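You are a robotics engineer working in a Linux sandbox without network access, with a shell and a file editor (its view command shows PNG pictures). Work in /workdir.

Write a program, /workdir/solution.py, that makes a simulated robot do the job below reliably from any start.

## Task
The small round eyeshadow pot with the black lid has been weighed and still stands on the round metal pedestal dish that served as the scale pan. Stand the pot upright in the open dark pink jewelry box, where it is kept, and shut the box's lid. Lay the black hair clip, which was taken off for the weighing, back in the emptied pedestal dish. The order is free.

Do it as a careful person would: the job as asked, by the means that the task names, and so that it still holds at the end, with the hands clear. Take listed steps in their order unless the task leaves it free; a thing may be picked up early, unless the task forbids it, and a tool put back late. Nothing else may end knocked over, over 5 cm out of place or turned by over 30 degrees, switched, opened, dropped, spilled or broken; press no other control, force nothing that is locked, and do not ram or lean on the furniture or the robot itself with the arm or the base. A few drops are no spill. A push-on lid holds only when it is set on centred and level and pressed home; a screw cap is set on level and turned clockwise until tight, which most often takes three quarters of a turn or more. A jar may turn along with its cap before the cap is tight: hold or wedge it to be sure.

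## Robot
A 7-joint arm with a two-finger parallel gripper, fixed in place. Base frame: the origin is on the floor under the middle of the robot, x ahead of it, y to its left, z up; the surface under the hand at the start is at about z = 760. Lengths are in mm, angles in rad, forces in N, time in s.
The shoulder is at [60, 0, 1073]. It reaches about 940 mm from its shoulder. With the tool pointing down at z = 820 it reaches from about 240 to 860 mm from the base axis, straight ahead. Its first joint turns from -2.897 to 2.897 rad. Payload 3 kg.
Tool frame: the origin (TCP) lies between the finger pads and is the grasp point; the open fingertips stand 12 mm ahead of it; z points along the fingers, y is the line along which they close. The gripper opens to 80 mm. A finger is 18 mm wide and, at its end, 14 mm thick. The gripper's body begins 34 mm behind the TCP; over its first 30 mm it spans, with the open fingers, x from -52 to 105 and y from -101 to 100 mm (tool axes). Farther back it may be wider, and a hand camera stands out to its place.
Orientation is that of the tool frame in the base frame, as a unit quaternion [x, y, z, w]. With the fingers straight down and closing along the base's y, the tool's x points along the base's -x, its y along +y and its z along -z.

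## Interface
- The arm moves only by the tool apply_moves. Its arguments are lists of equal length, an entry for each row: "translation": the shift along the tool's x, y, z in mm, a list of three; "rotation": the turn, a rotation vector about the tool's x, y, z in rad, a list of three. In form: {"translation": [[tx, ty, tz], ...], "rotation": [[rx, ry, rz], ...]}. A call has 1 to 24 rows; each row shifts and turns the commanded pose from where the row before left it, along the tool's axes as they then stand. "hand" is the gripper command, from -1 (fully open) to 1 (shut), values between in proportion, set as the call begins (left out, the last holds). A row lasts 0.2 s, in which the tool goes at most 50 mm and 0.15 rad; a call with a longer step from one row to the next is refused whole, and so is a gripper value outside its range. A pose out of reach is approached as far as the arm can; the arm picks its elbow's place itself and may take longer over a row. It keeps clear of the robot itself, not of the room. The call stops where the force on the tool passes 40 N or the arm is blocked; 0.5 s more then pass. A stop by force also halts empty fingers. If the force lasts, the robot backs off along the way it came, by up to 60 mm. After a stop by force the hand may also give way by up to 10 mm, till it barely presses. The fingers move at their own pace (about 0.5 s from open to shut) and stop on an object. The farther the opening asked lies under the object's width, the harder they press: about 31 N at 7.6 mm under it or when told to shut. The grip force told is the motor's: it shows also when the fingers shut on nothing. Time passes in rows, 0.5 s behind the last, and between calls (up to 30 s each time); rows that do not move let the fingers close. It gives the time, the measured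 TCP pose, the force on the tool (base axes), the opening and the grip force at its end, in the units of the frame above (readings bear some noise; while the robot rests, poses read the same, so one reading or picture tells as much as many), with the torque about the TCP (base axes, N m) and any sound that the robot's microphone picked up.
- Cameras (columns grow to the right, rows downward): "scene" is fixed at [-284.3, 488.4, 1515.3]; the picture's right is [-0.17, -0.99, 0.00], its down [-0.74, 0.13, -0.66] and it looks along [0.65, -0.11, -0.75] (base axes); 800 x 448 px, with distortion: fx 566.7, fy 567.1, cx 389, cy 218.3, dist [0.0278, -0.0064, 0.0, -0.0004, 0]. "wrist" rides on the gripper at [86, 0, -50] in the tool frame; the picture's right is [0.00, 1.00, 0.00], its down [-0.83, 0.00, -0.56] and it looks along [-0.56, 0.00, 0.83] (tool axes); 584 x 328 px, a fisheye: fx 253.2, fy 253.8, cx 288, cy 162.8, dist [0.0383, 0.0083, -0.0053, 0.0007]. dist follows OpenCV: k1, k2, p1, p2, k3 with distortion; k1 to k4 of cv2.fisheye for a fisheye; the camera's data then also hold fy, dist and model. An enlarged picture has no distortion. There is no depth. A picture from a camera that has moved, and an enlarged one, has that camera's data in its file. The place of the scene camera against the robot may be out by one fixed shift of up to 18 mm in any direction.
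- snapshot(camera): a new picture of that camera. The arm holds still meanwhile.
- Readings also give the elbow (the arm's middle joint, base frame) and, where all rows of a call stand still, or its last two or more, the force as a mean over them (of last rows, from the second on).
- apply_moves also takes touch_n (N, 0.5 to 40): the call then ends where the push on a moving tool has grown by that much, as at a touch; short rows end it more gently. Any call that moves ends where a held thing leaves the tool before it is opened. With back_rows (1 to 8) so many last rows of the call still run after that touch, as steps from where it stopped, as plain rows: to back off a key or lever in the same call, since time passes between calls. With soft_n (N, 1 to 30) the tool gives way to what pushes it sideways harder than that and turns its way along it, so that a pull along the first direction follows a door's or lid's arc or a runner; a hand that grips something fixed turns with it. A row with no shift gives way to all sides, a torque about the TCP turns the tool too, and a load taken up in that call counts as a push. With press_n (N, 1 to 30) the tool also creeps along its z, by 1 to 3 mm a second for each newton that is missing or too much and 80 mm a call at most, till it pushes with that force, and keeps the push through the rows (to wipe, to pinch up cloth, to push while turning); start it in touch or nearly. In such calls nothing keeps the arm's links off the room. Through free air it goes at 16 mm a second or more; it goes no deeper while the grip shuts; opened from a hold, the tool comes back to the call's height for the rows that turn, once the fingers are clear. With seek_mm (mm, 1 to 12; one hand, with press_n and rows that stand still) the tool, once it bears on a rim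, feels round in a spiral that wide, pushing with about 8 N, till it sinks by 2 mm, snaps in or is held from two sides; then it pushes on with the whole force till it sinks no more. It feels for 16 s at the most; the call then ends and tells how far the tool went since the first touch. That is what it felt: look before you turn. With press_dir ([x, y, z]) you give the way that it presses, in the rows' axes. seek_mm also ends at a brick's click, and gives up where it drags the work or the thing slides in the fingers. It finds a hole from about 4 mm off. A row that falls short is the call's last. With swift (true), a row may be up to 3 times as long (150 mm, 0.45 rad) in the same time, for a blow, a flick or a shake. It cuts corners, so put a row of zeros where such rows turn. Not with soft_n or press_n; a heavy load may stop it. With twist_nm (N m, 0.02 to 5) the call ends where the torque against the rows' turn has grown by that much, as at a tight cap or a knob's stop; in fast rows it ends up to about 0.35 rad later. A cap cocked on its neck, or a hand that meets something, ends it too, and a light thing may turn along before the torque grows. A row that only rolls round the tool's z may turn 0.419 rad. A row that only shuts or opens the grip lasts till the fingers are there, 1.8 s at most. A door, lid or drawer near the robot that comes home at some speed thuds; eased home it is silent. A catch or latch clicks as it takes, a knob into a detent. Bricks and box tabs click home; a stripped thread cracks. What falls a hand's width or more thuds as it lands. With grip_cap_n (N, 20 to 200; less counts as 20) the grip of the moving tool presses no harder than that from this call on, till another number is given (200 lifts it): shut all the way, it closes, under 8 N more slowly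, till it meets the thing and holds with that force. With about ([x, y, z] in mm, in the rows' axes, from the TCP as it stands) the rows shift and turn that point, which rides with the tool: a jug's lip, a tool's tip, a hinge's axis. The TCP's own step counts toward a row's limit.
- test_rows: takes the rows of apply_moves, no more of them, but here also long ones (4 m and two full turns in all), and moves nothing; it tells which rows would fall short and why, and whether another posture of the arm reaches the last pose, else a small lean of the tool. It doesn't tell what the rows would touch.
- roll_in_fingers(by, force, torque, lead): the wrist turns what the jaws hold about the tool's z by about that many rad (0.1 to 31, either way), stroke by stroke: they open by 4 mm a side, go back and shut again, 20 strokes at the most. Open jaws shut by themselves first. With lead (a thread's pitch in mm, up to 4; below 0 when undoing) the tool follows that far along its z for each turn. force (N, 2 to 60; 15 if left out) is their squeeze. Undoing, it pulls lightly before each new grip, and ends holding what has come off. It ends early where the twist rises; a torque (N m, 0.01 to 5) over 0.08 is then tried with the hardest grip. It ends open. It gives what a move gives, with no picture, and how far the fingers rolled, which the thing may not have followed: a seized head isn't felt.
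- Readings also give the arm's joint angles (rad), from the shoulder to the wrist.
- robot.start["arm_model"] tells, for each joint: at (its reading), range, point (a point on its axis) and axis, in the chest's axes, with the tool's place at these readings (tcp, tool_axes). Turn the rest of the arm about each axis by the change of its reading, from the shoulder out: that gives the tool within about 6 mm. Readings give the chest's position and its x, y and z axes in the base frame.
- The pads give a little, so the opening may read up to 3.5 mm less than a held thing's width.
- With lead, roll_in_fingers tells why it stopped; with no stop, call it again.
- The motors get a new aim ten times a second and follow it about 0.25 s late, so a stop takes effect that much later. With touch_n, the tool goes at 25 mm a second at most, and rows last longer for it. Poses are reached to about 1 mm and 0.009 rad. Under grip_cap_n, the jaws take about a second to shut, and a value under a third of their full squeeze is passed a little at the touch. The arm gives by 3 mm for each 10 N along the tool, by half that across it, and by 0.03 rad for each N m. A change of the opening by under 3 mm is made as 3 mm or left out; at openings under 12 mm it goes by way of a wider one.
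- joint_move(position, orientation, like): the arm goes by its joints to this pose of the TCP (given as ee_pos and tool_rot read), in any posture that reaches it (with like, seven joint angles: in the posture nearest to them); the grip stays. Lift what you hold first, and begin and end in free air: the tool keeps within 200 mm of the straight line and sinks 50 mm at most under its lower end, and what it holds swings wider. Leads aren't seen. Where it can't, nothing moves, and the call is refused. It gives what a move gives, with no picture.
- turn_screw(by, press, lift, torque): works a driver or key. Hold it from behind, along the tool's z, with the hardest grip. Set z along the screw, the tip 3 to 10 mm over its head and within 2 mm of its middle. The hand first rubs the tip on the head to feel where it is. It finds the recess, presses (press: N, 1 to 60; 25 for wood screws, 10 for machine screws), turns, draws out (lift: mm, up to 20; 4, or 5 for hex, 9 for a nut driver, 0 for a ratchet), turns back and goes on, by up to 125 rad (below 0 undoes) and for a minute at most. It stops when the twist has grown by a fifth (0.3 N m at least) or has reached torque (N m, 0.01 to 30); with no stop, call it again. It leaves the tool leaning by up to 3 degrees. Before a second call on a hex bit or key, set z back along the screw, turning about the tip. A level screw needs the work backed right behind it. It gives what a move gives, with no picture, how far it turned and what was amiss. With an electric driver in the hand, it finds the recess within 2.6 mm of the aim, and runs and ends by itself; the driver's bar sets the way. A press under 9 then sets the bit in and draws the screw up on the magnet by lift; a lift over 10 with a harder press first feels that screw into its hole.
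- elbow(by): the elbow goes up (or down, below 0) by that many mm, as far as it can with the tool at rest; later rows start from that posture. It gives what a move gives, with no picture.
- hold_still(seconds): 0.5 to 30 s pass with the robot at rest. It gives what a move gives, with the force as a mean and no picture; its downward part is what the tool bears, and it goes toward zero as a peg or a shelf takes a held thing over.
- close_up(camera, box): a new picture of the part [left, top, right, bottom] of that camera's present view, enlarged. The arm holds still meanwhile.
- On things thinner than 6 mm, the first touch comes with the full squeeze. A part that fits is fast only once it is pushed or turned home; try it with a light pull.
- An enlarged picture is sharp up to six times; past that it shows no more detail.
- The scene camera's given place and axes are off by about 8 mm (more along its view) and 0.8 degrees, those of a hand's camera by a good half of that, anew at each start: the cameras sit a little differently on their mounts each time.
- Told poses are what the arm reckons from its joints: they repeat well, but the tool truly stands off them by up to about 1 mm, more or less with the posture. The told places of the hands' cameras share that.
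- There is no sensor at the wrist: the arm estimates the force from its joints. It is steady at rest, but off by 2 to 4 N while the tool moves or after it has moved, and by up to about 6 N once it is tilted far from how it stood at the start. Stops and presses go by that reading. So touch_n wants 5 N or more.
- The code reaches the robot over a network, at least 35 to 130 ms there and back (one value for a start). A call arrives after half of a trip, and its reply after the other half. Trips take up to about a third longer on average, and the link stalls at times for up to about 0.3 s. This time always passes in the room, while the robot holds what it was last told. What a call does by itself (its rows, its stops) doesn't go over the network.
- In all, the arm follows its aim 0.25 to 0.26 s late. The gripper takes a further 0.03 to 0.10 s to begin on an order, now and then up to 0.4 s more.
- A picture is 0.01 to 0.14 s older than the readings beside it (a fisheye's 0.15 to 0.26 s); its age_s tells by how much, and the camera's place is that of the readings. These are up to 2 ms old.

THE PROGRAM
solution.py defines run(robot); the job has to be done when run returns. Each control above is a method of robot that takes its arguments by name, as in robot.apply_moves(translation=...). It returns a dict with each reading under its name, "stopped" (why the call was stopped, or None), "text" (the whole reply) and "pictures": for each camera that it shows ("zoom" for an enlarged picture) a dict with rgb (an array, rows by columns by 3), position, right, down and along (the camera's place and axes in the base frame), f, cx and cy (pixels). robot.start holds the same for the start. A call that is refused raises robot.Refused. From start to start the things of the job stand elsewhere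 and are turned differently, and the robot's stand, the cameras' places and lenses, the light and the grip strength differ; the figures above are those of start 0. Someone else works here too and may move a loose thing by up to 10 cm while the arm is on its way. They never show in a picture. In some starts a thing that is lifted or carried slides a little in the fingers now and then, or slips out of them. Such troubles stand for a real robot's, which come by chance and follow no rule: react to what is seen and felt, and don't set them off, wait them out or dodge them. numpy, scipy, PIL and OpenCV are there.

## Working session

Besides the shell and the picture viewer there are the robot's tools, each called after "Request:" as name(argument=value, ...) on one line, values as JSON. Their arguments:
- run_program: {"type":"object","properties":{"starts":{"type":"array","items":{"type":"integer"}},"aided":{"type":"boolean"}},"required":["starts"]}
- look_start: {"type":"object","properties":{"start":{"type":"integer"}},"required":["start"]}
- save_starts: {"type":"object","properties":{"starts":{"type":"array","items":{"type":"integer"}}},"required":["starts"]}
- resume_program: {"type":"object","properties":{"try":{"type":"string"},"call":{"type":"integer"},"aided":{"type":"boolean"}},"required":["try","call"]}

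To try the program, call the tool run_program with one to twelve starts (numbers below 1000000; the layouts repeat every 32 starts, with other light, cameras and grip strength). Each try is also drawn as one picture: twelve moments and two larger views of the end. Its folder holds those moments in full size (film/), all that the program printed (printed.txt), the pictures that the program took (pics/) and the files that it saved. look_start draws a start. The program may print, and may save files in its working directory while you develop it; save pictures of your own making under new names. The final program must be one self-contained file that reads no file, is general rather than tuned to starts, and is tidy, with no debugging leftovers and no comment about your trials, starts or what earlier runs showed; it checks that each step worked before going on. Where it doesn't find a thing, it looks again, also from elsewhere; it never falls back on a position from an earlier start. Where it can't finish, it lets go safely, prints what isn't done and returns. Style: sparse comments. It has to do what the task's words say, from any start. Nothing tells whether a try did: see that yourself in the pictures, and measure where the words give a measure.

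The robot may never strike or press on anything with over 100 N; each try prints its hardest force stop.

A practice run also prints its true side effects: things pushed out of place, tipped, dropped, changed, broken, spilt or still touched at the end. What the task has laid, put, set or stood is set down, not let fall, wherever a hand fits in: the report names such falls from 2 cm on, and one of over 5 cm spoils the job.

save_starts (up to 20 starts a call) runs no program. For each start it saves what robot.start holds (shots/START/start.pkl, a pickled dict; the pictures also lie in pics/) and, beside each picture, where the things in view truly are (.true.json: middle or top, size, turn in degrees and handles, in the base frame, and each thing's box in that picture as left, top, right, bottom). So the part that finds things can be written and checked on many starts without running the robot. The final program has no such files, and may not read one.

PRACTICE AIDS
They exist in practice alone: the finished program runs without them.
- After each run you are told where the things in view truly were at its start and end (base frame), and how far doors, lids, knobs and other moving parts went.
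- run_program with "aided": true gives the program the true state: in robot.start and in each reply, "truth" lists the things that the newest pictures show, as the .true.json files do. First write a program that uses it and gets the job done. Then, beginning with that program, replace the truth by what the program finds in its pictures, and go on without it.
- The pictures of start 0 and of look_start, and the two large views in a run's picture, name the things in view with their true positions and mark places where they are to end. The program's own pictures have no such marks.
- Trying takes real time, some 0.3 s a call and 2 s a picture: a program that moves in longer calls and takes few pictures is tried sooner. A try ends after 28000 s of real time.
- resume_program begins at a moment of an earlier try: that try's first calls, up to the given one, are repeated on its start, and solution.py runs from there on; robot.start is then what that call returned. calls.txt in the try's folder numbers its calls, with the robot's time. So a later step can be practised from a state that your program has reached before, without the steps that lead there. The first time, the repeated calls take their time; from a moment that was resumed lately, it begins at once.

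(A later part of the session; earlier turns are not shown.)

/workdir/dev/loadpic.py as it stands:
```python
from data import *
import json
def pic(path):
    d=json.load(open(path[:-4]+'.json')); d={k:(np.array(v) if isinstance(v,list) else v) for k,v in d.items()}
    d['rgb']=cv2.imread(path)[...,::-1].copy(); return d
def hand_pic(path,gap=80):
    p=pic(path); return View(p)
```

```bash
cd /workdir; cat dev/p2a_view.py dev/p2b_find.py; ls runs/066_start342 runs/066_start342/pics runs/066_start342/film
```

```text
# ---------------------------------------------------------------- pictures

class View:
    """A picture with its camera; mount corrects the camera's place (mm) and turn in its own axes."""

    def __init__(self, picture, hidden=NO_LOAD, mount=np.zeros(6)):
        self.picture, self.rgb = picture, np.asarray(picture['rgb'], np.float32)
        self.focal = np.array([picture['f'], picture.get('fy', picture['f'])])
        self.middle = np.array([picture['cx'], picture['cy']])
        self.size = np.array(self.rgb.shape[1::-1])
        self.fisheye = picture.get('model') == 'fisheye'
        self.dist = np.array(picture.get('dist', np.zeros(5)), float)
        self.remount(mount)
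        clear = np.ones(self.rgb.shape[:2], np.uint8)
        for ball in hidden:
            away = length(ball[:3] - self.position)
            if (ball[:3] - self.position) @ self.axes[:, 2] > 0.4 * away:
                spot, edge = self.project([ball[:3], ball[:3] + (ball[3] + 4) * self.axes[:, 0]])
                cv2.circle(clear, spot.round().astype(int).tolist(), int(length(edge - spot)), 0, -1)
        if self.fisheye:
            pixels = np.indices(clear.shape)[::-1].transpose(1, 2, 0)
            clear[length(pixels - (self.size - 1) / 2) > 0.48 * self.size[0]] = 0
        self.clear = clear

    def remount(self, mount):
        told = camera_axes(self.picture)
        self.position, self.axes = self.picture['position'] + told @ mount[:3], told @ rotation(mount[3:])
        return self

    def bend(self, radius):
        """From the tangent (or, for a fisheye, the angle) off the axis to the picture's radius."""
        terms = self.dist[:4] if self.fisheye else self.dist[[0, 1, 4]]
        return radius * np.polyval([*terms[::-1], 1], radius ** 2)

    def project(self, points):
        p = (np.asarray(points) - self.position) @ self.axes
        across = length(p[..., :2]) + 1e-9
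        angle = np.minimum(np.arctan2(across, p[..., 2]), 1.5 if self.fisheye else 1.0)
        radius = self.bend(angle if self.fisheye else np.tan(angle))
        return self.middle + self.focal * p[..., :2] * (radius / across)[..., None]

    def rays(self, pixels):
        flat = (np.asarray(pixels, float) - self.middle) / self.focal
        radius = bent = length(flat) + 1e-9
        for _ in range(8):
            radius = radius * bent / self.bend(radius)
        angle = radius if self.fisheye else np.arctan(radius)
        own = np.concatenate([flat * (np.sin(angle) / bent)[..., None], np.cos(angle)[..., None]], -1)
        return own @ self.axes.T

    def on_level(self, pixels, z):
        rays = self.rays(pixels)
        return self.position + rays * ((z - self.position[2]) / np.minimum(rays[..., 2], -1e-3))[..., None]

    def sample(self, points):
        """The log colours at a table of points, and which of these are in plain sight."""
        pixels = self.project(points).astype(np.float32)
        colours = cv2.remap(self.rgb, pixels, None, cv2.INTER_LINEAR, borderMode=cv2.BORDER_REPLICATE)
        return np.log(colours + 8), cv2.remap(self.clear, pixels, None, cv2.INTER_NEAREST) > 0


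def level_grid(centre, half, cell):
    steps = np.arange(-round(half / cell), round(half / cell) + 1) * cell
    return centre + steps[None, :, None] * X + steps[:, None, None] * Y


def ray_gap(origin, rays, low, high):
    """How far rays pass outside a block (below zero: through it)."""
    half, offset = np.subtract(high, low) / 2, origin - np.add(high, low) / 2
    normals = np.cross(rays[:, None], np.eye(3))
    normals /= length(normals)[..., None] + 1e-9
    gaps = (np.abs(normals @ offset) - np.abs(normals) @ half).max(1)
    return np.where(rays @ offset < 0, gaps, 200.0)


def box_gaps(box, origin, rays):
    """How far rays pass outside the body and the lid, whose rounded edges make them look smaller."""
    origin, rays, lid = box.local(origin), rays @ turned(Z, box.yaw), turned(Y, -box.lid)
    body, slab = np.array([*BOX_HALF, BOX_RIM]) - 1.5, np.array([LID_LENGTH, BOX_HALF[1], LID_THICK - 2])
    return (ray_gap(origin, rays, body * (-1, -1, 0), body),
            ray_gap((origin - HINGE) @ lid, rays @ lid, [1, -BOX_HALF[1], 1.5], slab))


# ---------------------------------------------------------------- finding the box

class PinkPatch:
    """The box's part of a picture, as rays through its outline and through the area round it."""

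    def __init__(self, view, mask):
        self.view, self.middle = view, np.argwhere(mask)[:, ::-1].mean(0)
        contours = cv2.findContours(mask.astype(np.uint8), cv2.RETR_EXTERNAL, cv2.CHAIN_APPROX_NONE)[0]
        rim = np.vstack([contour[:, 0] for contour in contours])
        rim = rim[cv2.erode(view.clear, np.ones((7, 7)), borderValue=0)[rim[:, 1], rim[:, 0]] > 0]
        self.rim = view.rays(rim[::1 + len(rim) // 300])
        around = (ndimage.distance_transform_edt(~mask) < 0.5 * np.sqrt(mask.sum())) & (view.clear > 0)
        rows, columns = np.random.default_rng(0).permutation(np.argwhere(around))[:4000].T
        self.area, self.pink = view.rays(np.column_stack([columns, rows])), mask[rows, columns]
        self.bluish = np.log(view.rgb[rows, columns] + 8) @ [-1, 0, 1]

    def fit(self, box, scales, stiffness):
        origin, first = self.view.position, np.array([*box.foot[:2], 100 * box.yaw, 100 * box.lid])
        blur = 0.3 * length(box.foot + BOX_RIM * Z - origin) / self.view.focal[0]

        def make(x):
            return Box(on_table(x), x[2] / 100, np.clip(x[3] / 100, 0, LID_OPEN))

        def misses(x, scale):
            gaps = (np.minimum(*box_gaps(make(x), origin, self.rim)) + blur) / scale
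            return np.r_[gaps / np.sqrt(1 + gaps ** 2), stiffness * (x - first), x[3] - 100 * make(x).lid]

        x = first
        for scale in scales:
            x = optimize.least_squares(misses, x, args=(scale,), x_scale=10.0, ftol=1e-3, max_nfev=25).x
        return make(x)

    def match(self, box):
        """How well the box covers the pink (up to 1), with its lid on the bluer part."""
        body, lid = box_gaps(box, self.view.position, self.area)
        inside = np.minimum(body, lid) < 0
        wrong = (self.pink & ~inside).sum() + 0.5 * (inside & ~self.pink).sum()
        lid_only, body_only = self.pink & (lid < 0) & (body > 0), self.pink & (body < 0) & (lid > 0)
        swapped = (min(lid_only.sum(), body_only.sum()) > 20
                   and self.bluish[lid_only].mean() < self.bluish[body_only].mean())
        return 1 - wrong / max(self.pink.sum(), 1) - 0.1 * swapped

    def centred(self, yaw, lid):
        box = Box(on_table(self.view.on_level(self.middle, TABLE + BOX_RIM)), yaw, lid)
        drop = TABLE + BOX_RIM - self.view.position[2]
        for _ in range(3):
            inside = np.minimum(*box_gaps(box, self.view.position, self.area)) < 0
            if inside.any():
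                seen, told = (self.area[part].mean(0) for part in (self.pink, inside))
                box.foot = on_table(box.foot + drop * (seen / min(seen[2], -0.1) - told / min(told[2], -0.1)))
        return box

    def search(self, yaws, lids):
        tries = sorted((self.centred(yaw, lid) for yaw, lid in product(yaws, lids)), key=self.match)
        return max((self.fit(box, (15, 4, 2), 0.004) for box in tries[-6:]), key=self.match)


def pink_patch(view, near=None):
    """Near a known place even faintly pink faces count; elsewhere they would take in the walls."""
    pinkness = np.log(cv2.GaussianBlur(view.rgb, (0, 0), 0.8) + 8) @ [1, -1.9, 0.9]
    mask = (pinkness > (0.62 if near is None else 0.33)) & (view.clear > 0)
    if near is not None:
        rays = view.rays(np.argwhere(mask)[:, ::-1])
        mask[mask.copy()] = length(np.cross(rays, near + BOX_RIM * Z - view.position)) < 270
    mask = cv2.morphologyEx(mask.astype(np.uint8), cv2.MORPH_OPEN, np.ones((3, 3)))
    labels, count = ndimage.label(cv2.dilate(mask, np.ones((11, 11))))
    sizes = ndimage.sum(mask * np.clip(pinkness - 0.5, 0, 0.5), labels, range(count + 1))
    if sizes.max() < 300:
        return None
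    patch = PinkPatch(view, ndimage.binary_fill_holes((labels == sizes.argmax()) & (mask > 0)))
    return patch if len(patch.rim) > 40 else None


# ---------------------------------------------------------------- finding the dish

def trace_ring(view, centre, size, reaches):
    """Fits a level circle to the dark-to-light steps near it; returns its centre and its points."""
    spokes, radius = circle(1.0, 72), size
    sigma = max(0.4, 0.7 * length(centre - view.position) / view.focal[0]) / 0.2
    for reach in reaches:
        radii = radius + np.arange(-reach - 2, reach + 2.01, 0.2)
        points = centre + spokes[:, None] * radii[:, None]
        colours, clear = view.sample(points)
        light = np.exp(colours[..., :2]).mean(-1)
        steps = ndimage.gaussian_filter1d(light / light.mean(1, keepdims=True), sigma, order=1, mode='nearest')
        steps *= 2.5 * sigma * (np.abs(radii - radius) <= reach)
        edge = points[range(72), steps.argmax(1)][clear.all(1) & (steps.max(1) > 0.2)]
        if len(edge) < 12:
            return centre, edge
        fit = optimize.least_squares(lambda x: np.r_[length(edge[:, :2] - x[:2]) - x[2], [x[2] - size] * 3],
                                     [*centre[:2], radius], loss='soft_l1', f_scale=reach / 8)
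        centre, radius = np.array([*fit.x[:2], centre[2]]), fit.x[2]
    return centre, edge[np.abs(fit.fun[:-3]) < 0.4 * reaches[-1]]


def ring_mean(value, radius, cell, count=48):
    """For each cell of a grid, the mean over a ring round it of the map value(outward direction)."""
    total = 0
    for out in circle(1.0, count):
        votes = value(out).astype(np.float32)
        shift = np.column_stack([np.eye(2), -out[:2] * radius / cell])
        total = total + cv2.warpAffine(votes, shift, votes.shape[::-1])
    return total / count


def slopes(colours, clear):
    clear = ndimage.binary_erosion(clear, iterations=2)[..., None]
    return [2.5 * clear * ndimage.gaussian_filter(colours, (1, 1, 0), order=order)
            for order in ((0, 1, 0), (1, 0, 0))]


def dish_votes(view, points, cell, darkness):
    """For each point of a level grid, how much is seen round it of the rim of a dish this dark."""
    colours, clear = view.sample(points)
    dx, dy = (slope[..., :2].mean(-1) for slope in slopes(colours, clear))
    size = np.hypot(dx, dy) + 1e-6
    votes = ring_mean(lambda out: np.minimum(size / 0.35, 1)
                      * np.clip(((dx * out[0] + dy * out[1]) / size - 0.85) / 0.1, 0, 1), DISH_RADIUS, cell)
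    floor, wall, table = (ring_mean(lambda _: colours[..., 1], radius, cell, 16) for radius in (30, 60, 80))
    return votes * np.clip(1 + (table - np.minimum(floor, wall) - darkness) / 0.6, 0, 1)


def dish_places(views):
    """The likeliest places of the dish; the views may disagree by a few centimetres."""
    points = level_grid((TABLE + DISH_RIM) * Z, FAR + 100, 4.0)
    maps = [dish_votes(view, points, 4.0, 0.9) * view.sample(points)[1] * in_reach(points) for view in views]
    wide = [ndimage.maximum_filter(votes, 21) for votes in maps]
    total = np.max([votes * (1.1 + sum(wide) - own) for votes, own in zip(maps, wide)], 0)
    for _ in range(2):
        if total.max() > 0.55:
            place = points.reshape(-1, 3)[total.argmax()]
            total[length(points - place) < 90] = 0
            yield on_table(place)


def dish_rim(view, near, half, darkness=0.9):
    """The dish's foot and the points seen of its rim, or None."""
    points = level_grid(near + DISH_RIM * Z, half + DISH_RADIUS + 20, 2.0)
    votes = dish_votes(view, points, 2.0, darkness)
    centre, edge = trace_ring(view, points.reshape(-1, 3)[votes.argmax()], DISH_RADIUS, (5, 2.5))
    return (on_table(centre), edge) if votes.max() > 0.45 and len(edge) > 30 else None


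def calibrate(rims, foot):
    """The hand camera's mount and the dish's foot, from the rim's pixels in several views."""
    def misses(x):
        rings = [length(view.remount(x[:6]).on_level(pixels, TABLE + DISH_RIM)[:, :2] - x[6:8]) - x[8]
                 for view, pixels in rims]
        return np.concatenate([x[:3] / 3, x[3:6] / 0.005, (x[8:] - DISH_RADIUS) / 0.4, 0.6 * np.concatenate(rings)])

    fit = optimize.least_squares(misses, [*np.zeros(6), *foot[:2], DISH_RADIUS],
                                 x_scale=[1, 1, 1, 0.004, 0.004, 0.004, 1, 1, 1])
    if np.std(fit.fun[7:]) > 0.6:
        raise Trouble('the views of the dish do not agree')
    return fit.x[:6], on_table(fit.x[6:])


# ---------------------------------------------------------------- finding the pot

def pot_edges(pot, eye):
    """Points on the edges that show of the pot, and the way that these run."""
    if pot.level:
        spokes = circle(21.6 if pot.up[2] > 0 else 20.4, 48)
        return pot.centre + POT_HEIGHT / 2 * Z + spokes, np.cross(Z, spokes) / 20
    sight, spokes = eye - pot.centre, pot.ring(1.0, 28)
    side = np.cross(pot.up, sight) / length(np.cross(pot.up, sight))
    points = [pot.centre + step * pot.up + sign * radius * side
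              for step, radius in ((-9, 21.1), (-3, 21.1), (4, 21.9), (9, 21.9)) for sign in (-1, 1)]
    ways = [pot.up] * len(points)
    for step, radius in ((12.3, 22.0), (0.7, 21.6), (-12.7, 20.4)):
        seen = spokes[(spokes @ sight > 30) | (step * (sight @ pot.up) > 400)]
        points += [*(pot.centre + step * pot.up + radius * seen)]
        ways += [*np.cross(pot.up, seen)]
    return np.array(points), np.array(ways)


class PotSearch:
    """Slides the pot's edges over a picture, on the surface through a point and near that point."""
    CELL, WAYS = 0.8, 16

    def __init__(self, view, floor, half):
        self.eye, self.floor, self.half = view.position, floor, half
        points = level_grid(floor + 20 * Z, half + 42, self.CELL)
        colours, clear = view.sample(points)
        dx, dy = slopes(colours, clear)
        broad = np.hypot(*map(length, slopes(ndimage.gaussian_filter(colours, (2.5, 2.5, 0)), clear)))
        size = np.hypot(length(dx), length(dy)) + 1e-6
        sharp = np.clip((size - 1.1 * broad) / 0.025 - 0.2, 0, 1)
        shares = [(length(dy * x - dx * y) / size) ** 2 for x, y, _ in circle(1.0, 2 * self.WAYS)[:self.WAYS]]
        self.edges = np.float32(sharp * np.clip((np.array(shares) - 0.65) / 0.25, -0.4, 1))
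        self.green = ndimage.gaussian_filter(colours[..., 1], 2)
        self.red = ndimage.gaussian_filter(colours[..., 0], 2) - self.green
        self.corner = points[0, 0]

    def on_plane(self, points):
        rays = points - self.eye
        return (self.eye + rays * (self.corner - self.eye)[2] / rays[:, 2:] - self.corner) / self.CELL

    def mean(self, layers, points, shifts):
        """The mean of each point's layer at that point, for a grid of shifts."""
        firsts, seconds = (self.on_plane(points + shift) for shift in shifts[0, :2])
        return np.mean([cv2.warpAffine(layer, np.array([[step, 0, u], [0, step, v]]), shifts.shape[:2],
                                       flags=cv2.INTER_LINEAR | cv2.WARP_INVERSE_MAP)
                        for layer, (u, v, _), step in zip(layers, firsts, (seconds - firsts)[:, 0])], 0)

    def match(self, pot, half, step):
        """The pot's best place within half of this one, with a score up to 1."""
        shifts = level_grid(0 * Z, half, step)
        points, ways = pot_edges(pot, self.eye)
        runs = self.on_plane(points + ways) - self.on_plane(points)
        bins = np.round(np.arctan2(runs[:, 1], runs[:, 0]) / np.pi * self.WAYS).astype(int) % self.WAYS
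        scores = self.mean([self.edges[i] for i in bins], points, shifts)
        if not pot.level:
            spokes = pot.ring(POT_RADIUS, 24)
            ridge = pot.centre + spokes[np.argsort(spokes @ (pot.centre - self.eye))[:7]]
            body, lid = (self.mean([self.red] * 7, ridge + along * pot.up, shifts) for along in (-6, 7))
            scores *= np.clip(0.4 + (body - lid) / 0.25, 0, 1)
        if self.floor[2] == TABLE:
            top, table = (self.mean([self.green] * 8, pot.centre + 12 * Z + circle(radius, 8), shifts)
                          for radius in (10, 36))
            scores *= np.clip((table - top) / 0.4, 0, 1)
        return scores.max(), Pot(pot.centre + shifts.reshape(-1, 3)[scores.argmax()], pot.up)

    def matches(self, pots, half, step):
        return sorted((self.match(pot, half, step) for pot in pots), key=lambda pair: -pair[0])

    def level(self):
        """Upside down, the pot shows a narrower top."""
        upright, capsized = (self.match(Pot(self.floor + POT_HEIGHT / 2 * Z, up), self.half, self.CELL)
                             for up in (Z, -Z))
        return max(upright[0], capsized[0]), (capsized if capsized[0] > upright[0] + 0.06 else upright)[1]

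    def on_side(self):
        """Lying, the pot slopes a little, since its lid is wider than its body."""
        pots = [Pot(self.floor + 21 * Z, up) for up in circle(np.cos(0.07), 60) + np.sin(0.07) * Z]
        pots = [Pot(pot.centre, turned(Z, turn) @ pot.up) for _, pot in self.matches(pots, self.half, 1.2)[:4]
                for turn in np.radians([-2, 0, 2])]
        return self.matches(pots, 2.4, 0.6)[0]


def pot_sightings(view, floor, half):
    """The pot near this point of a surface, level or else on its side, as a (misfit, pot) pair."""
    search = PotSearch(view, floor, half)
    score, pot = search.level()
    if score < 0.65:
        score, pot = max((score, pot), search.on_side(), key=lambda pair: pair[0])
    if score > 0.52:
        yield 1 - score, pot


def pot_hints(view, near):
    """Dark patches of the pot's size on the table, as (misfit, pot) pairs; nearer ones fit better."""
    points = level_grid(on_table(near) + 20 * Z, 360, 3.0)
    colours, clear = view.sample(points)
    green = np.where(clear, colours[..., 1], np.nan)
    inner = np.max([np.roll(green, step, (1, 0)) for step in circle(3, 8)[:, :2].round().astype(int)], 0)
    outer = np.array([np.roll(green, step, (1, 0)) for step in circle(12, 16)[:, :2].round().astype(int)])
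    votes = ndimage.gaussian_filter(np.nan_to_num(np.clip((outer - inner - 0.15) / 0.3, 0, 1)).mean(0), 1)
    away = length(points - points[len(points) // 2, len(points) // 2])
    peaks = (votes == ndimage.maximum_filter(votes, 15)) & (votes > 0.55) & (away < 320) & in_reach(points)
    return [(misfit, Pot(place, Z)) for misfit, place in zip((away / 500 - votes)[peaks], points[peaks])]


# ---------------------------------------------------------------- finding the clip

@dataclass
class Blob:
    centre: np.ndarray
    yaw: float
    long: float
    wide: float
    fill: float
    contrast: float


def dark_blobs(view, centre, half, cell, span):
    """Patches on a level plane that are darker than all round them and narrower than span."""
    def disc(width):
        return cv2.getStructuringElement(cv2.MORPH_ELLIPSE, (int(width / cell) | 1,) * 2)

    points = level_grid(centre, half, cell)
    colours, clear = view.sample(points)
    light = cv2.GaussianBlur(colours[..., :2].mean(-1), (0, 0), 0.6)
    darkness = cv2.morphologyEx(light, cv2.MORPH_BLACKHAT, disc(span))
    clear = ndimage.binary_erosion(clear, iterations=2)
    for level in (0.3, 0.45, 0.6, 0.8, 1.0, 1.3):
        mask = cv2.morphologyEx((darkness > level).astype(np.uint8), cv2.MORPH_CLOSE, disc(5))
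        mask = cv2.morphologyEx(ndimage.binary_fill_holes(mask).astype(np.uint8), cv2.MORPH_OPEN, disc(4))
        for contour in cv2.findContours(mask, cv2.RETR_EXTERNAL, cv2.CHAIN_APPROX_NONE)[0]:
            columns, rows = contour[:, 0].T
            (u, v), sides, angle = cv2.minAreaRect(contour)
            wide, long = cell * (np.sort(sides) + 0.5)
            if 30 < long < 90 and clear[rows, columns].all():
                inside = cv2.drawContours(np.zeros_like(mask), [contour], 0, 1, -1) > 0
                yield Blob(points[0, 0] + cell * (u * X + v * Y), np.radians(angle + 90 * (sides[0] < sides[1])),
                           long, wide, cv2.contourArea(contour) / max(np.prod(sides), 1), np.median(darkness[inside]))


def clip_sightings(view, floor, half, cell):
    """Clip-shaped dark patches on the surface through this point, as (misfit, clip) pairs."""
    for blob in dark_blobs(view, floor + CLIP_HEIGHT / 2 * Z, half, cell, 30):
        ray = blob.centre - view.position
        slant = np.abs(ray @ turned(Z, blob.yaw) / ray[2]) * CLIP_HEIGHT * 0.7
        blur = cell + ray @ ray / abs(ray[2]) / view.focal[0]
        flat, on_side = (abs(blob.wide - wide - slant[1]) / (3 + blur) + max(fill - blob.fill, 0) / 0.15
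                         for wide, fill in ((CLIP_WIDTH, 0.8), (CLIP_HEIGHT + 1, 0.65)))
        misfit = (abs(blob.long - CLIP_LENGTH - slant[0]) / (4 + blur) + min(flat, on_side + 0.4)
                  + max(0.9 - blob.contrast, 0) / 0.4)
        if misfit < 2.0 and in_reach(blob.centre):
            yield misfit, Clip(blob.centre, blob.yaw)


# ---------------------------------------------------------------- taking pictures

def likeliest(sightings):
    """The things sighted, best first and each place once."""
    things = []
    for _, thing in sorted(sightings, key=lambda pair: pair[0]):
        if all(length(thing.centre - other.centre) > 45 for other in things):
            things.append(thing)
    return things


class Eyes:
    def __init__(self, robot, arm):
        self.robot, self.arm, self.mount = robot, arm, np.zeros(6)
        self.lens = View(robot.start['pictures']['wrist'])

    def hand_view(self, picture):
        balls = np.vstack([PALM[PALM[:, 0] < 40], finger_balls(self.arm.gap), self.arm.load])
        balls[:, :3] = self.arm.position + balls[:, :3] @ self.arm.axes.T
        return View(picture, balls, self.mount)

    def scene(self):
        return View(self.robot.snapshot(camera='scene')['pictures']['scene'])

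    def wide(self):
        return self.hand_view(self.robot.snapshot(camera='wrist')['pictures']['wrist'])

    def close(self, centre, radius):
        """An enlarged picture of this level circle."""
        arm = self.arm
        own = ((centre + circle(radius, 12) - arm.position) @ arm.axes - arm.lens) @ arm.lens_axes
        pixels = self.lens.project(self.lens.position + own @ self.lens.axes.T)
        low, high = np.maximum(pixels.min(0), 0), np.minimum(pixels.max(0), self.lens.size)
        if (high - low).min() < 24:
            return self.wide()
        reply = self.robot.close_up(camera='wrist', box=[int(edge) for edge in (*low, *high)])
        return self.hand_view(reply['pictures']['zoom'])


runs/066_start342:
calls.txt
film
film.png
pics
printed.txt
solution.py

runs/066_start342/film:
00_0s.png
01_1s.png
02_16s.png
03_34s.png
04_47s.png
05_63s.png
06_73s.png
07_90s.png
08_102s.png
09_118s.png
10_140s.png
11_150s.png

runs/066_start342/pics:
000_scene.json
000_scene.png
000_wrist.json
000_wrist.png
001_scene.json
001_scene.png
002_wrist.json
002_wrist.png
003_scene.json
003_scene.png
004_wrist.json
004_wrist.png
006_wrist.json
006_wrist.png
009_zoom.json
009_zoom.png
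012_zoom.json
012_zoom.png
014_zoom.json
014_zoom.png
017_zoom.json
017_zoom.png
020_wrist.json
020_wrist.png
023_zoom.json
023_zoom.png
026_zoom.json
026_zoom.png
036_wrist.json
036_wrist.png
042_zoom.json
042_zoom.png
045_zoom.json
045_zoom.png
048_wrist.json
048_wrist.png
049_zoom.json
049_zoom.png
052_wrist.json
052_wrist.png
055_wrist.json
055_wrist.png
063_wrist.json
063_wrist.png
065_wrist.json
065_wrist.png
074_scene.json
074_scene.png
075_wrist.json
075_wrist.png
077_wrist.json
077_wrist.png
080_zoom.json
080_zoom.png
083_zoom.json
083_zoom.png
091_zoom.json
091_zoom.png
098_zoom.json
098_zoom.png
```

```bash
cd /workdir; python3 - <<'E'
from PIL import Image
import glob
fs=['runs/066_start342/pics/'+n for n in ['026_zoom.png','036_wrist.png','042_zoom.png','045_zoom.png','048_wrist.png','049_zoom.png']]
W=Image.new('RGB',(584*3,400*2))
for i,f in enumerate(fs):
    im=Image.open(f); im.thumbnail((584,400)); W.paste(im,((i%3)*584,(i//3)*400))
W.save('dev/g.png')
E
ls runs/066_start342/..|tail -5; cat runs/066_start342/pics/036_wrist.json | head -c 600
```

```text
066_start343
066_start344
066_start345
066_start346
066_start347
{"position": [411.3, 566.8, 954.3], "right": [0.0569, 0.9487, 0.3109], "down": [0.8141, -0.2244, 0.5357], "along": [0.578, 0.2226, -0.7851], "f": 253.2, "cx": 288.0, "cy": 162.8, "fy": 253.8, "dist": [0.0383, 0.0083, -0.0053, 0.0007], "model": "fisheye", "age_s": 0.229}
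```

View /workdir/dev/g.png

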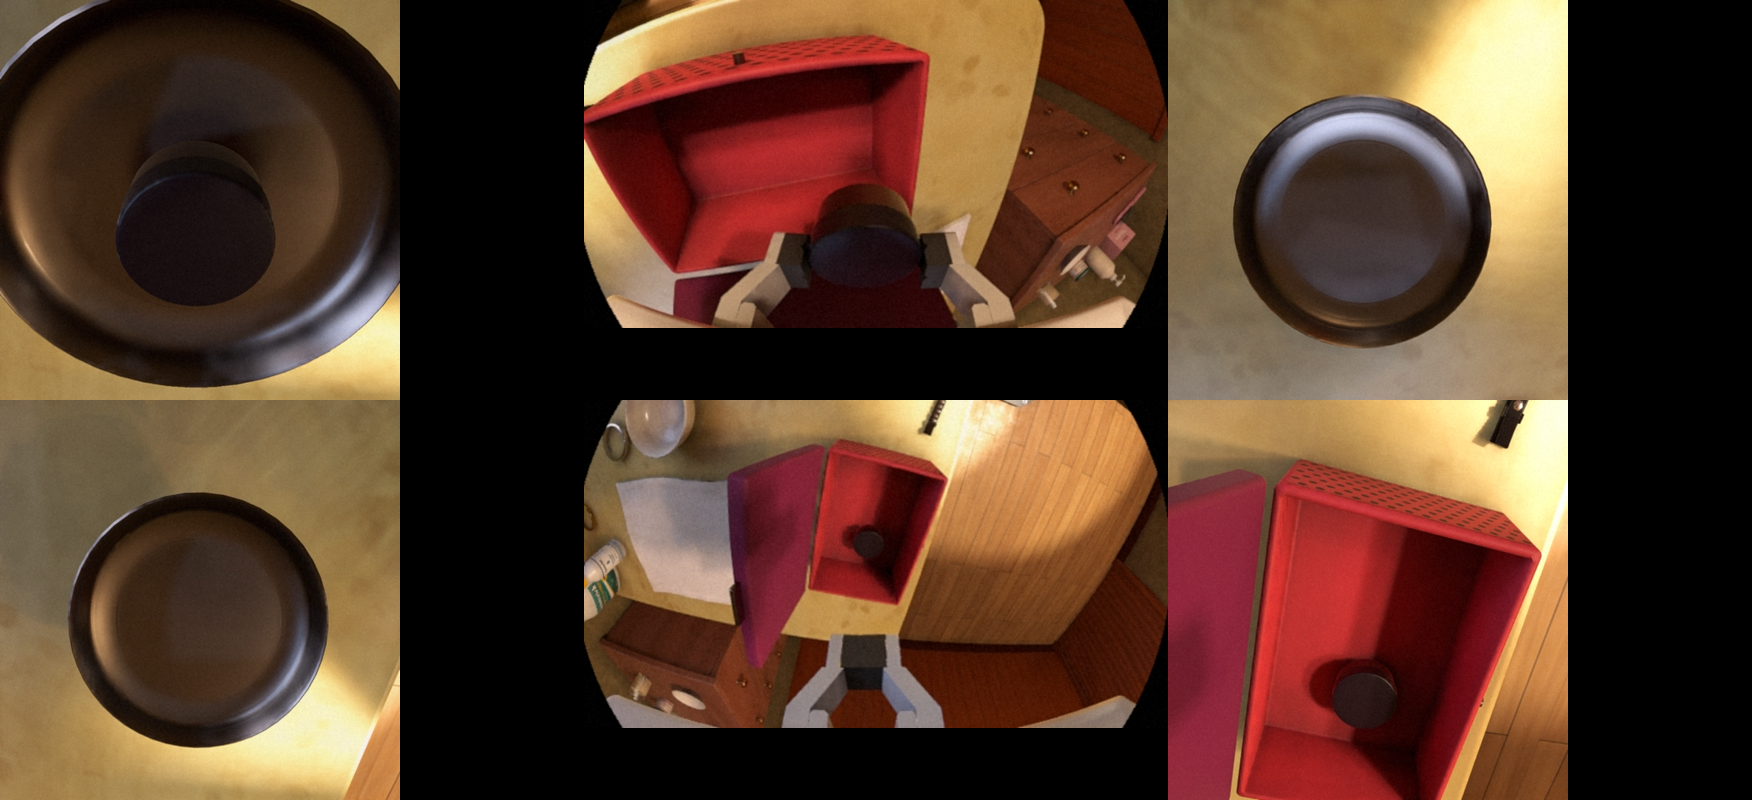

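```bash
cd /workdir; cat runs/066_start340/printed.txt | uniq -c; head -50 runs/066_start340/calls.txt | tr '\n' ';'; ls runs/066_start340/pics | head -80 | tr '\n' ' '
```

```text
      1 stow_pot: the arm stopped on its way (stopped in row 20: the held thing left the tool; the commanded pose is now the measured one)
     15 stow_pot: the pot is not in sight
      1 Not done: the pot is not in the box.
      1 Not done: the box's lid is not shut.
      1 Not done: the clip is not in the dish.
1 0.1 s snapshot;2 0.2 s snapshot;3 0.7 s snapshot;4 0.8 s snapshot;5 5.3 s apply_moves;6 5.4 s snapshot;7 10.7 s apply_moves;8 10.8 s close_up;9 15.0 s apply_moves;10 15.1 s close_up;11 18.6 s apply_moves;12 18.7 s close_up;13 22.1 s apply_moves;14 22.2 s close_up;15 27.2 s apply_moves;16 27.4 s snapshot;17 32.6 s apply_moves;18 32.8 s close_up;19 38.5 s apply_moves;20 40.6 s apply_moves;21 40.7 s close_up;22 44.7 s apply_moves;23 47.3 s apply_moves;24 48.7 s apply_moves;25 50.5 s apply_moves;26 56.5 s apply_moves;27 57.8 s apply_moves;28 62.7 s apply_moves;29 62.8 s close_up;30 66.8 s apply_moves;31 66.9 s close_up;32 72.6 s apply_moves;33 74.3 s apply_moves;34 74.4 s snapshot;35 74.8 s close_up;36 75.6 s snapshot;37 75.7 s snapshot;38 79.1 s apply_moves;39 79.2 s close_up;40 85.1 s apply_moves;41 86.2 s apply_moves;42 86.3 s close_up;43 88.3 s apply_moves;44 88.5 s close_up;45 92.1 s apply_moves;46 92.2 s close_up;47 95.2 s apply_moves;48 95.3 s close_up;49 100.6 s apply_moves;50 100.7 s close_up;000_scene.json 000_scene.png 000_wrist.json 000_wrist.png 001_scene.json 001_scene.png 002_wrist.json 002_wrist.png 003_scene.json 003_scene.png 004_wrist.json 004_wrist.png 006_wrist.json 006_wrist.png 009_zoom.json 009_zoom.png 011_zoom.json 011_zoom.png 014_zoom.json 014_zoom.png 016_zoom.json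 016_zoom.png 019_wrist.json 019_wrist.png 022_zoom.json 022_zoom.png 026_zoom.json 026_zoom.png 038_zoom.json 038_zoom.png 040_zoom.json 040_zoom.png 044_wrist.json 044_wrist.png 045_zoom.json 045_zoom.png 046_scene.json 046_scene.png 047_wrist.json 047_wrist.png 049_zoom.json 049_zoom.png 053_zoom.json 053_zoom.png 055_zoom.json 055_zoom.png 058_zoom.json 058_zoom.png 060_zoom.json 060_zoom.png 063_zoom.json 063_zoom.png 065_zoom.json 065_zoom.png 068_wrist.json 068_wrist.png 070_zoom.json 070_zoom.png 073_zoom.json 073_zoom.png 075_wrist.json 075_wrist.png 078_zoom.json 078_zoom.png 080_wrist.json 080_wrist.png 083_zoom.json 083_zoom.png 085_wrist.json 085_wrist.png 088_wrist.json 088_wrist.png 090_zoom.json 090_zoom.png 094_wrist.json 094_wrist.png 098_wrist.json 098_wrist.png 100_zoom.json 100_zoom.png 
```

View /workdir/runs/066_start340/film.png

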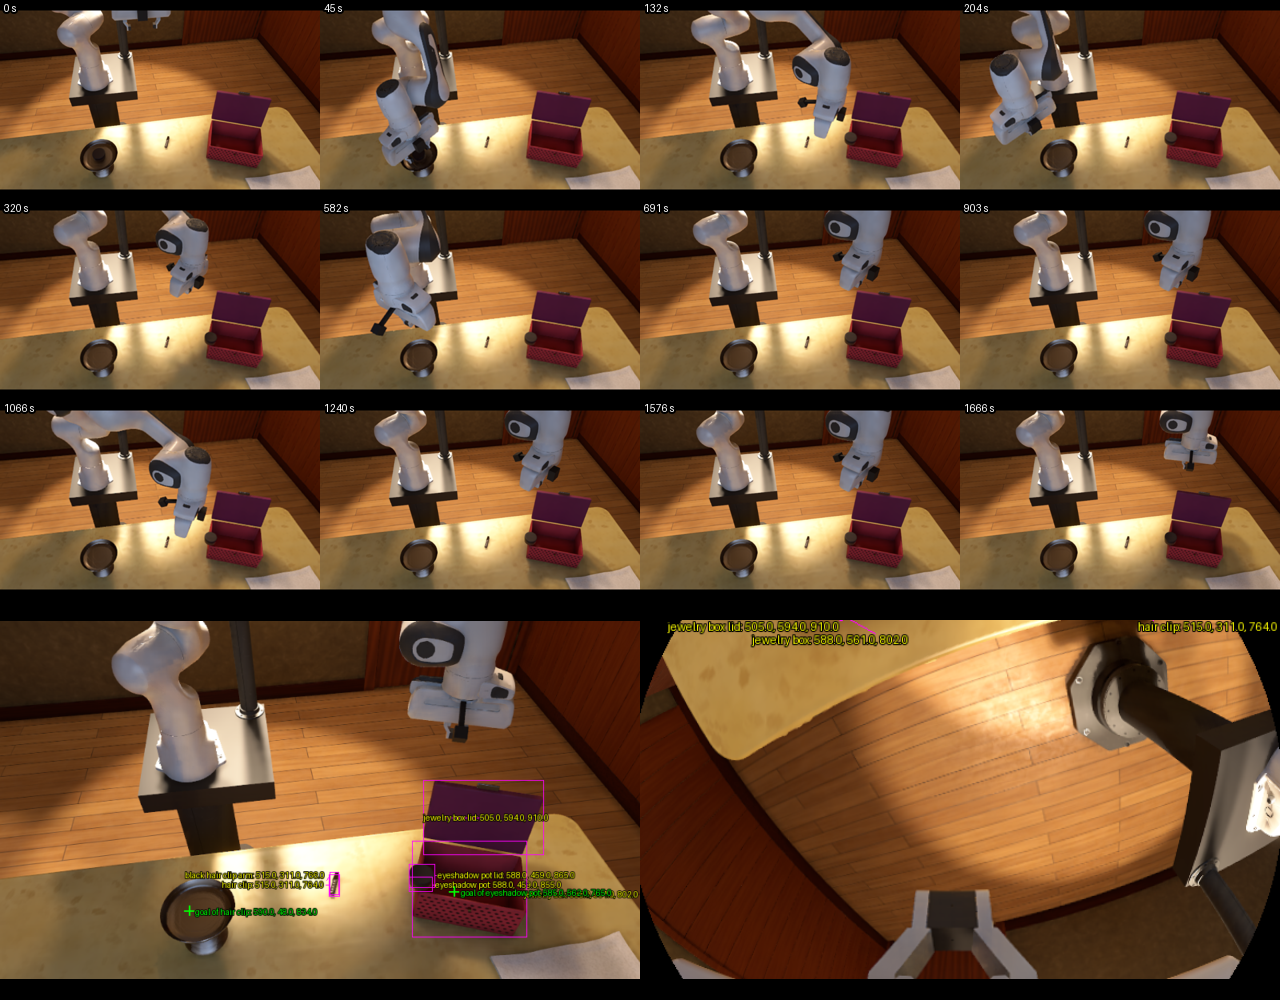

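```bash
cd /workdir; ls runs | wc -l; for d in runs/*; do if [ -f $d/printed.txt ] && grep -qE "fell into|slipped|left the tool|met something on its way" $d/printed.txt; then echo "$d: $(grep -E 'fell into|slipped|left the tool|met something on its way|Not done' $d/printed.txt | cut -c1-90 | uniq | head -4 | tr '\n' '|')"; fi; done | tail -50
```

```text
195
runs/014_start20:   call 23 stopped in row 1: the held thing left the tool; the commanded pose is now the me|TROUBLE the arm stopped on its way (stopped in row 1: the held thing left the tool; the co|
runs/014_start4:   call 22 stopped in row 4: the held thing left the tool; the commanded pose is now the me|
runs/018_start100: lay_clip: the arm stopped on its way (stopped in row 11: the held thing left the tool; the|
runs/018_start103: stow_pot: the arm stopped on its way (stopped in row 4: the held thing left the tool; the |
runs/018_start104: lay_clip: the thing slipped out of the fingers|
runs/019_start109: stow_pot: the arm stopped on its way (stopped in row 6: the held thing left the tool; the |
runs/019_start134: stow_pot: the arm stopped on its way (stopped in row 4: the held thing left the tool; the |Not done: the pot is not in the box.|Not done: the box's lid is not shut.|Not done: the clip is not in the dish.|
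runs/020_start109:     raise Trouble('the thing slipped out of the fingers')|<run_path>.Trouble: the thing slipped out of the fingers|
runs/020_start134:     raise Trouble('the thing slipped out of the fingers')|<run_path>.Trouble: the thing slipped out of the fingers|
runs/026_start1: stow_pot: the arm stopped on its way (stopped in row 5: the held thing left the tool; the |
runs/026_start26: stow_pot: the thing slipped out of the fingers|lay_clip: the thing slipped out of the fingers|
runs/028_start20: stow_pot: the arm stopped on its way (stopped in row 24: the held thing left the tool; the|
runs/029_start18: The pot fell into the box, too deep to be taken again; it may be upside down.|
runs/029_start21: The pot fell into the box, too deep to be taken again; it may be upside down.|
runs/029_start24: The pot fell into the box, too deep to be taken again; it may be upside down.|
runs/029_start31: The pot fell into the box, too deep to be taken again; it may be upside down.|
runs/032_start179: lay_clip: the thing slipped out of the fingers|
runs/032_start191: lay_clip: the arm stopped on its way (stopped in row 3: the held thing left the tool; the |
runs/033_start180: stow_pot: the thing slipped out of the fingers|
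runs/039_start182: stow_pot: the thing slipped out of the fingers|stow_pot: the arm stopped on its way (stopped in row 4: the held thing left the tool; the |lay_clip: the arm stopped on its way (stopped in row 14: the held thing left the tool; the|
runs/039_start238: lay_clip: the arm stopped on its way (stopped in row 3: the held thing left the tool; the |
runs/040_start303: stow_pot: the thing slipped out of the fingers|
runs/040_start304: stow_pot: the thing slipped out of the fingers|lay_clip: the arm stopped on its way (stopped in row 9: the held thing left the tool; the |
runs/040_start305: lay_clip: the thing slipped out of the fingers|lay_clip: the arm stopped on its way (stopped in row 10: the held thing left the tool; the|
runs/040_start311: stow_pot: the arm stopped on its way (stopped in row 7: the held thing left the tool; the |stow_pot: the thing slipped out of the fingers|
runs/046_start312: lay_clip: the arm stopped on its way (stopped in row 10: the held thing left the tool; the|
runs/046_start316: stow_pot: the arm stopped on its way (stopped in row 5: the held thing left the tool; the |stow_pot: the thing slipped out of the fingers|stow_pot: the arm stopped on its way (stopped in row 5: the held thing left the tool; the |
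runs/046_start319: stow_pot: the arm stopped on its way (stopped in row 15: the held thing left the tool; the|Not done: the pot is not in the box.|Not done: the box's lid is not shut.|Not done: the clip is not in the dish.|
runs/049_start14: stow_pot: the thing slipped out of the fingers|The clip fell into the dish, too near its wall to be taken again.|
runs/049_start20: lay_clip: the arm stopped on its way (stopped in row 3: the held thing left the tool; the |
runs/049_start24: The pot fell into the box, too deep to be taken again; it may be upside down.|
runs/049_start6: The clip fell into the dish, too near its wall to be taken again.|
runs/056_start333: lay_clip: the arm stopped on its way (stopped in row 8: the held thing left the tool; the |
runs/064_start1049: stow_pot: the thing slipped out of the fingers|
runs/064_start335: stow_pot: the arm stopped on its way (stopped in row 17: the held thing left the tool; the|
runs/066_start340: stow_pot: the arm stopped on its way (stopped in row 20: the held thing left the tool; the|Not done: the pot is not in the box.|Not done: the box's lid is not shut.|Not done: the clip is not in the dish.|
runs/066_start342: stow_pot: the hand met something on its way into the box|The pot fell into the box, too deep to be taken again.|
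```

```bash
cd /workdir/dev; ls | tr '\n' ' '; cat build.sh; cat mk_resume.py; cat potsheet2.py
```

```text
aid.py bak1_p2b.py bak1_p3.py bak2_p2b.py bak3_p1.py bak3_p2b.py bak3_p3.py bak4_p1.py bak4_p3.py bak5_p1.py bak5_p2b.py bak5_p3.py bak6_p3.py bak7_p1.py bak7_p2b.py bak7_p3.py build.sh build_aided.sh d6.pkl d7.pkl data.py g.png g2.png grid.py handv.py hooked.pkl lg.sh lib0.py loadpic.py m_scene_0.png m_scene_16.png m_scene_24.png m_scene_8.png m_wrist_0.png m_wrist_16.png mk_resume.py mk_resume2.py mont.py mounts.pkl old_p3_task.py p0_head.py p1_motion.py p2_truth.py p2a_view.py p2b_find.py p3_task.py plan.py pot3.res potsheet.py potsheet2.py showv.py sim.py spy.py summ.py t27.py t27b.py t_bg.py t_box.py t_box2.py t_box3.py t_box4.py t_c7.py t_cal.py t_cal2.py t_clip.py t_clip2.py t_cm.py t_col.py t_d5.py t_d6.py t_d7.py t_d8.py t_d9.py t_dish.py t_first.py t_fix.py t_g.py t_g2.py t_g3.py t_g4.py t_g5.py t_j.py t_j2.py t_lid.py t_ly.py t_m2.py t_map.py t_mast.py t_mir.py t_p6.py t_p7.py t_place.py t_pole.py t_pole2.py t_pole3.py t_pole4.py t_pole5.py t_pole6.py t_pole7.py t_pot.py t_pot2.py t_pot3.py t_pot4.py t_pot5.py t_shape.py t_side.py t_side2.py t_sp.py t_top.py t_ud.py t_v.py x_drop.py x_drop2.py x_flip.py x_grip.py x_hold.py x_home.py x_mast.py x_resume.py x_slip.py x_spike.py x_spike2.py x_spike3.py x_stage.py x_stage2.py x_text.py cd /workdir/dev; cat p0_head.py p1_motion.py p2a_view.py p2b_find.py p3_task.py > ../solution.py
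[ "$1" = spy ] && cat spy.py >> ../solution.py
[ -n "$2" ] && cat $2 >> ../solution.py
python3 -m py_compile ../solution.py; rm -rf ../__pycache__
import pickle,sys
s=pickle.load(open(f'/workdir/shots/{int(sys.argv[1])%32}/start.pkl','rb'))
m={k:s[k] for k in ('arm_model','chest position','ee_pos','tool_rot')}
import json,numpy as np
m=json.loads(json.dumps(m,default=lambda a:np.asarray(a).tolist()))
open('x_resume.py','w').write(f'''
def run(robot):
    global SPY
    M = {m!r}
    SPY = Spy(robot); SPY.start = {{**robot.start, 'arm_model': M['arm_model'], 'pictures': robot.snapshot(camera='wrist')['pictures']}}
    j = Job(SPY); j.arm.model = Kinematics(M); j.last_place = j.arm.position; j.rise_to(TABLE + 300)
    print(j.attempt(j.survey, 5), j.attempt(j.stow_pot, 6) and j.attempt(j.shut_lid) and j.attempt(j.lay_clip)); j.rise_to(TABLE + 220)
''')
from loadpic import *
import re
ims=[]
for r in sorted(glob.glob('/workdir/runs/'+sys.argv[1]+'_start*')):
    n=int(r.split('start')[1]); b=box_of(truth(n%32)); best=None
    for f in sorted(glob.glob(r+'/pics/*zoom.png')):
        v=View(pic(f))
        if np.abs(b.local(v.on_level(v.size/2,TABLE+20))[:2]).max()<130 and (pink_patch(v) is not None) and np.median(np.log(v.rgb+8)@[1,-1.9,.9])>.5: best=v
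    im=np.ascontiguousarray(cv2.resize(best.rgb,(300,300))).astype(np.uint8) if best else np.zeros((300,300,3),np.uint8)
    cv2.putText(im,str(n),(5,30),0,1,(0,255,0),2); ims.append(im)
sheet(ims,6,h=190)
```

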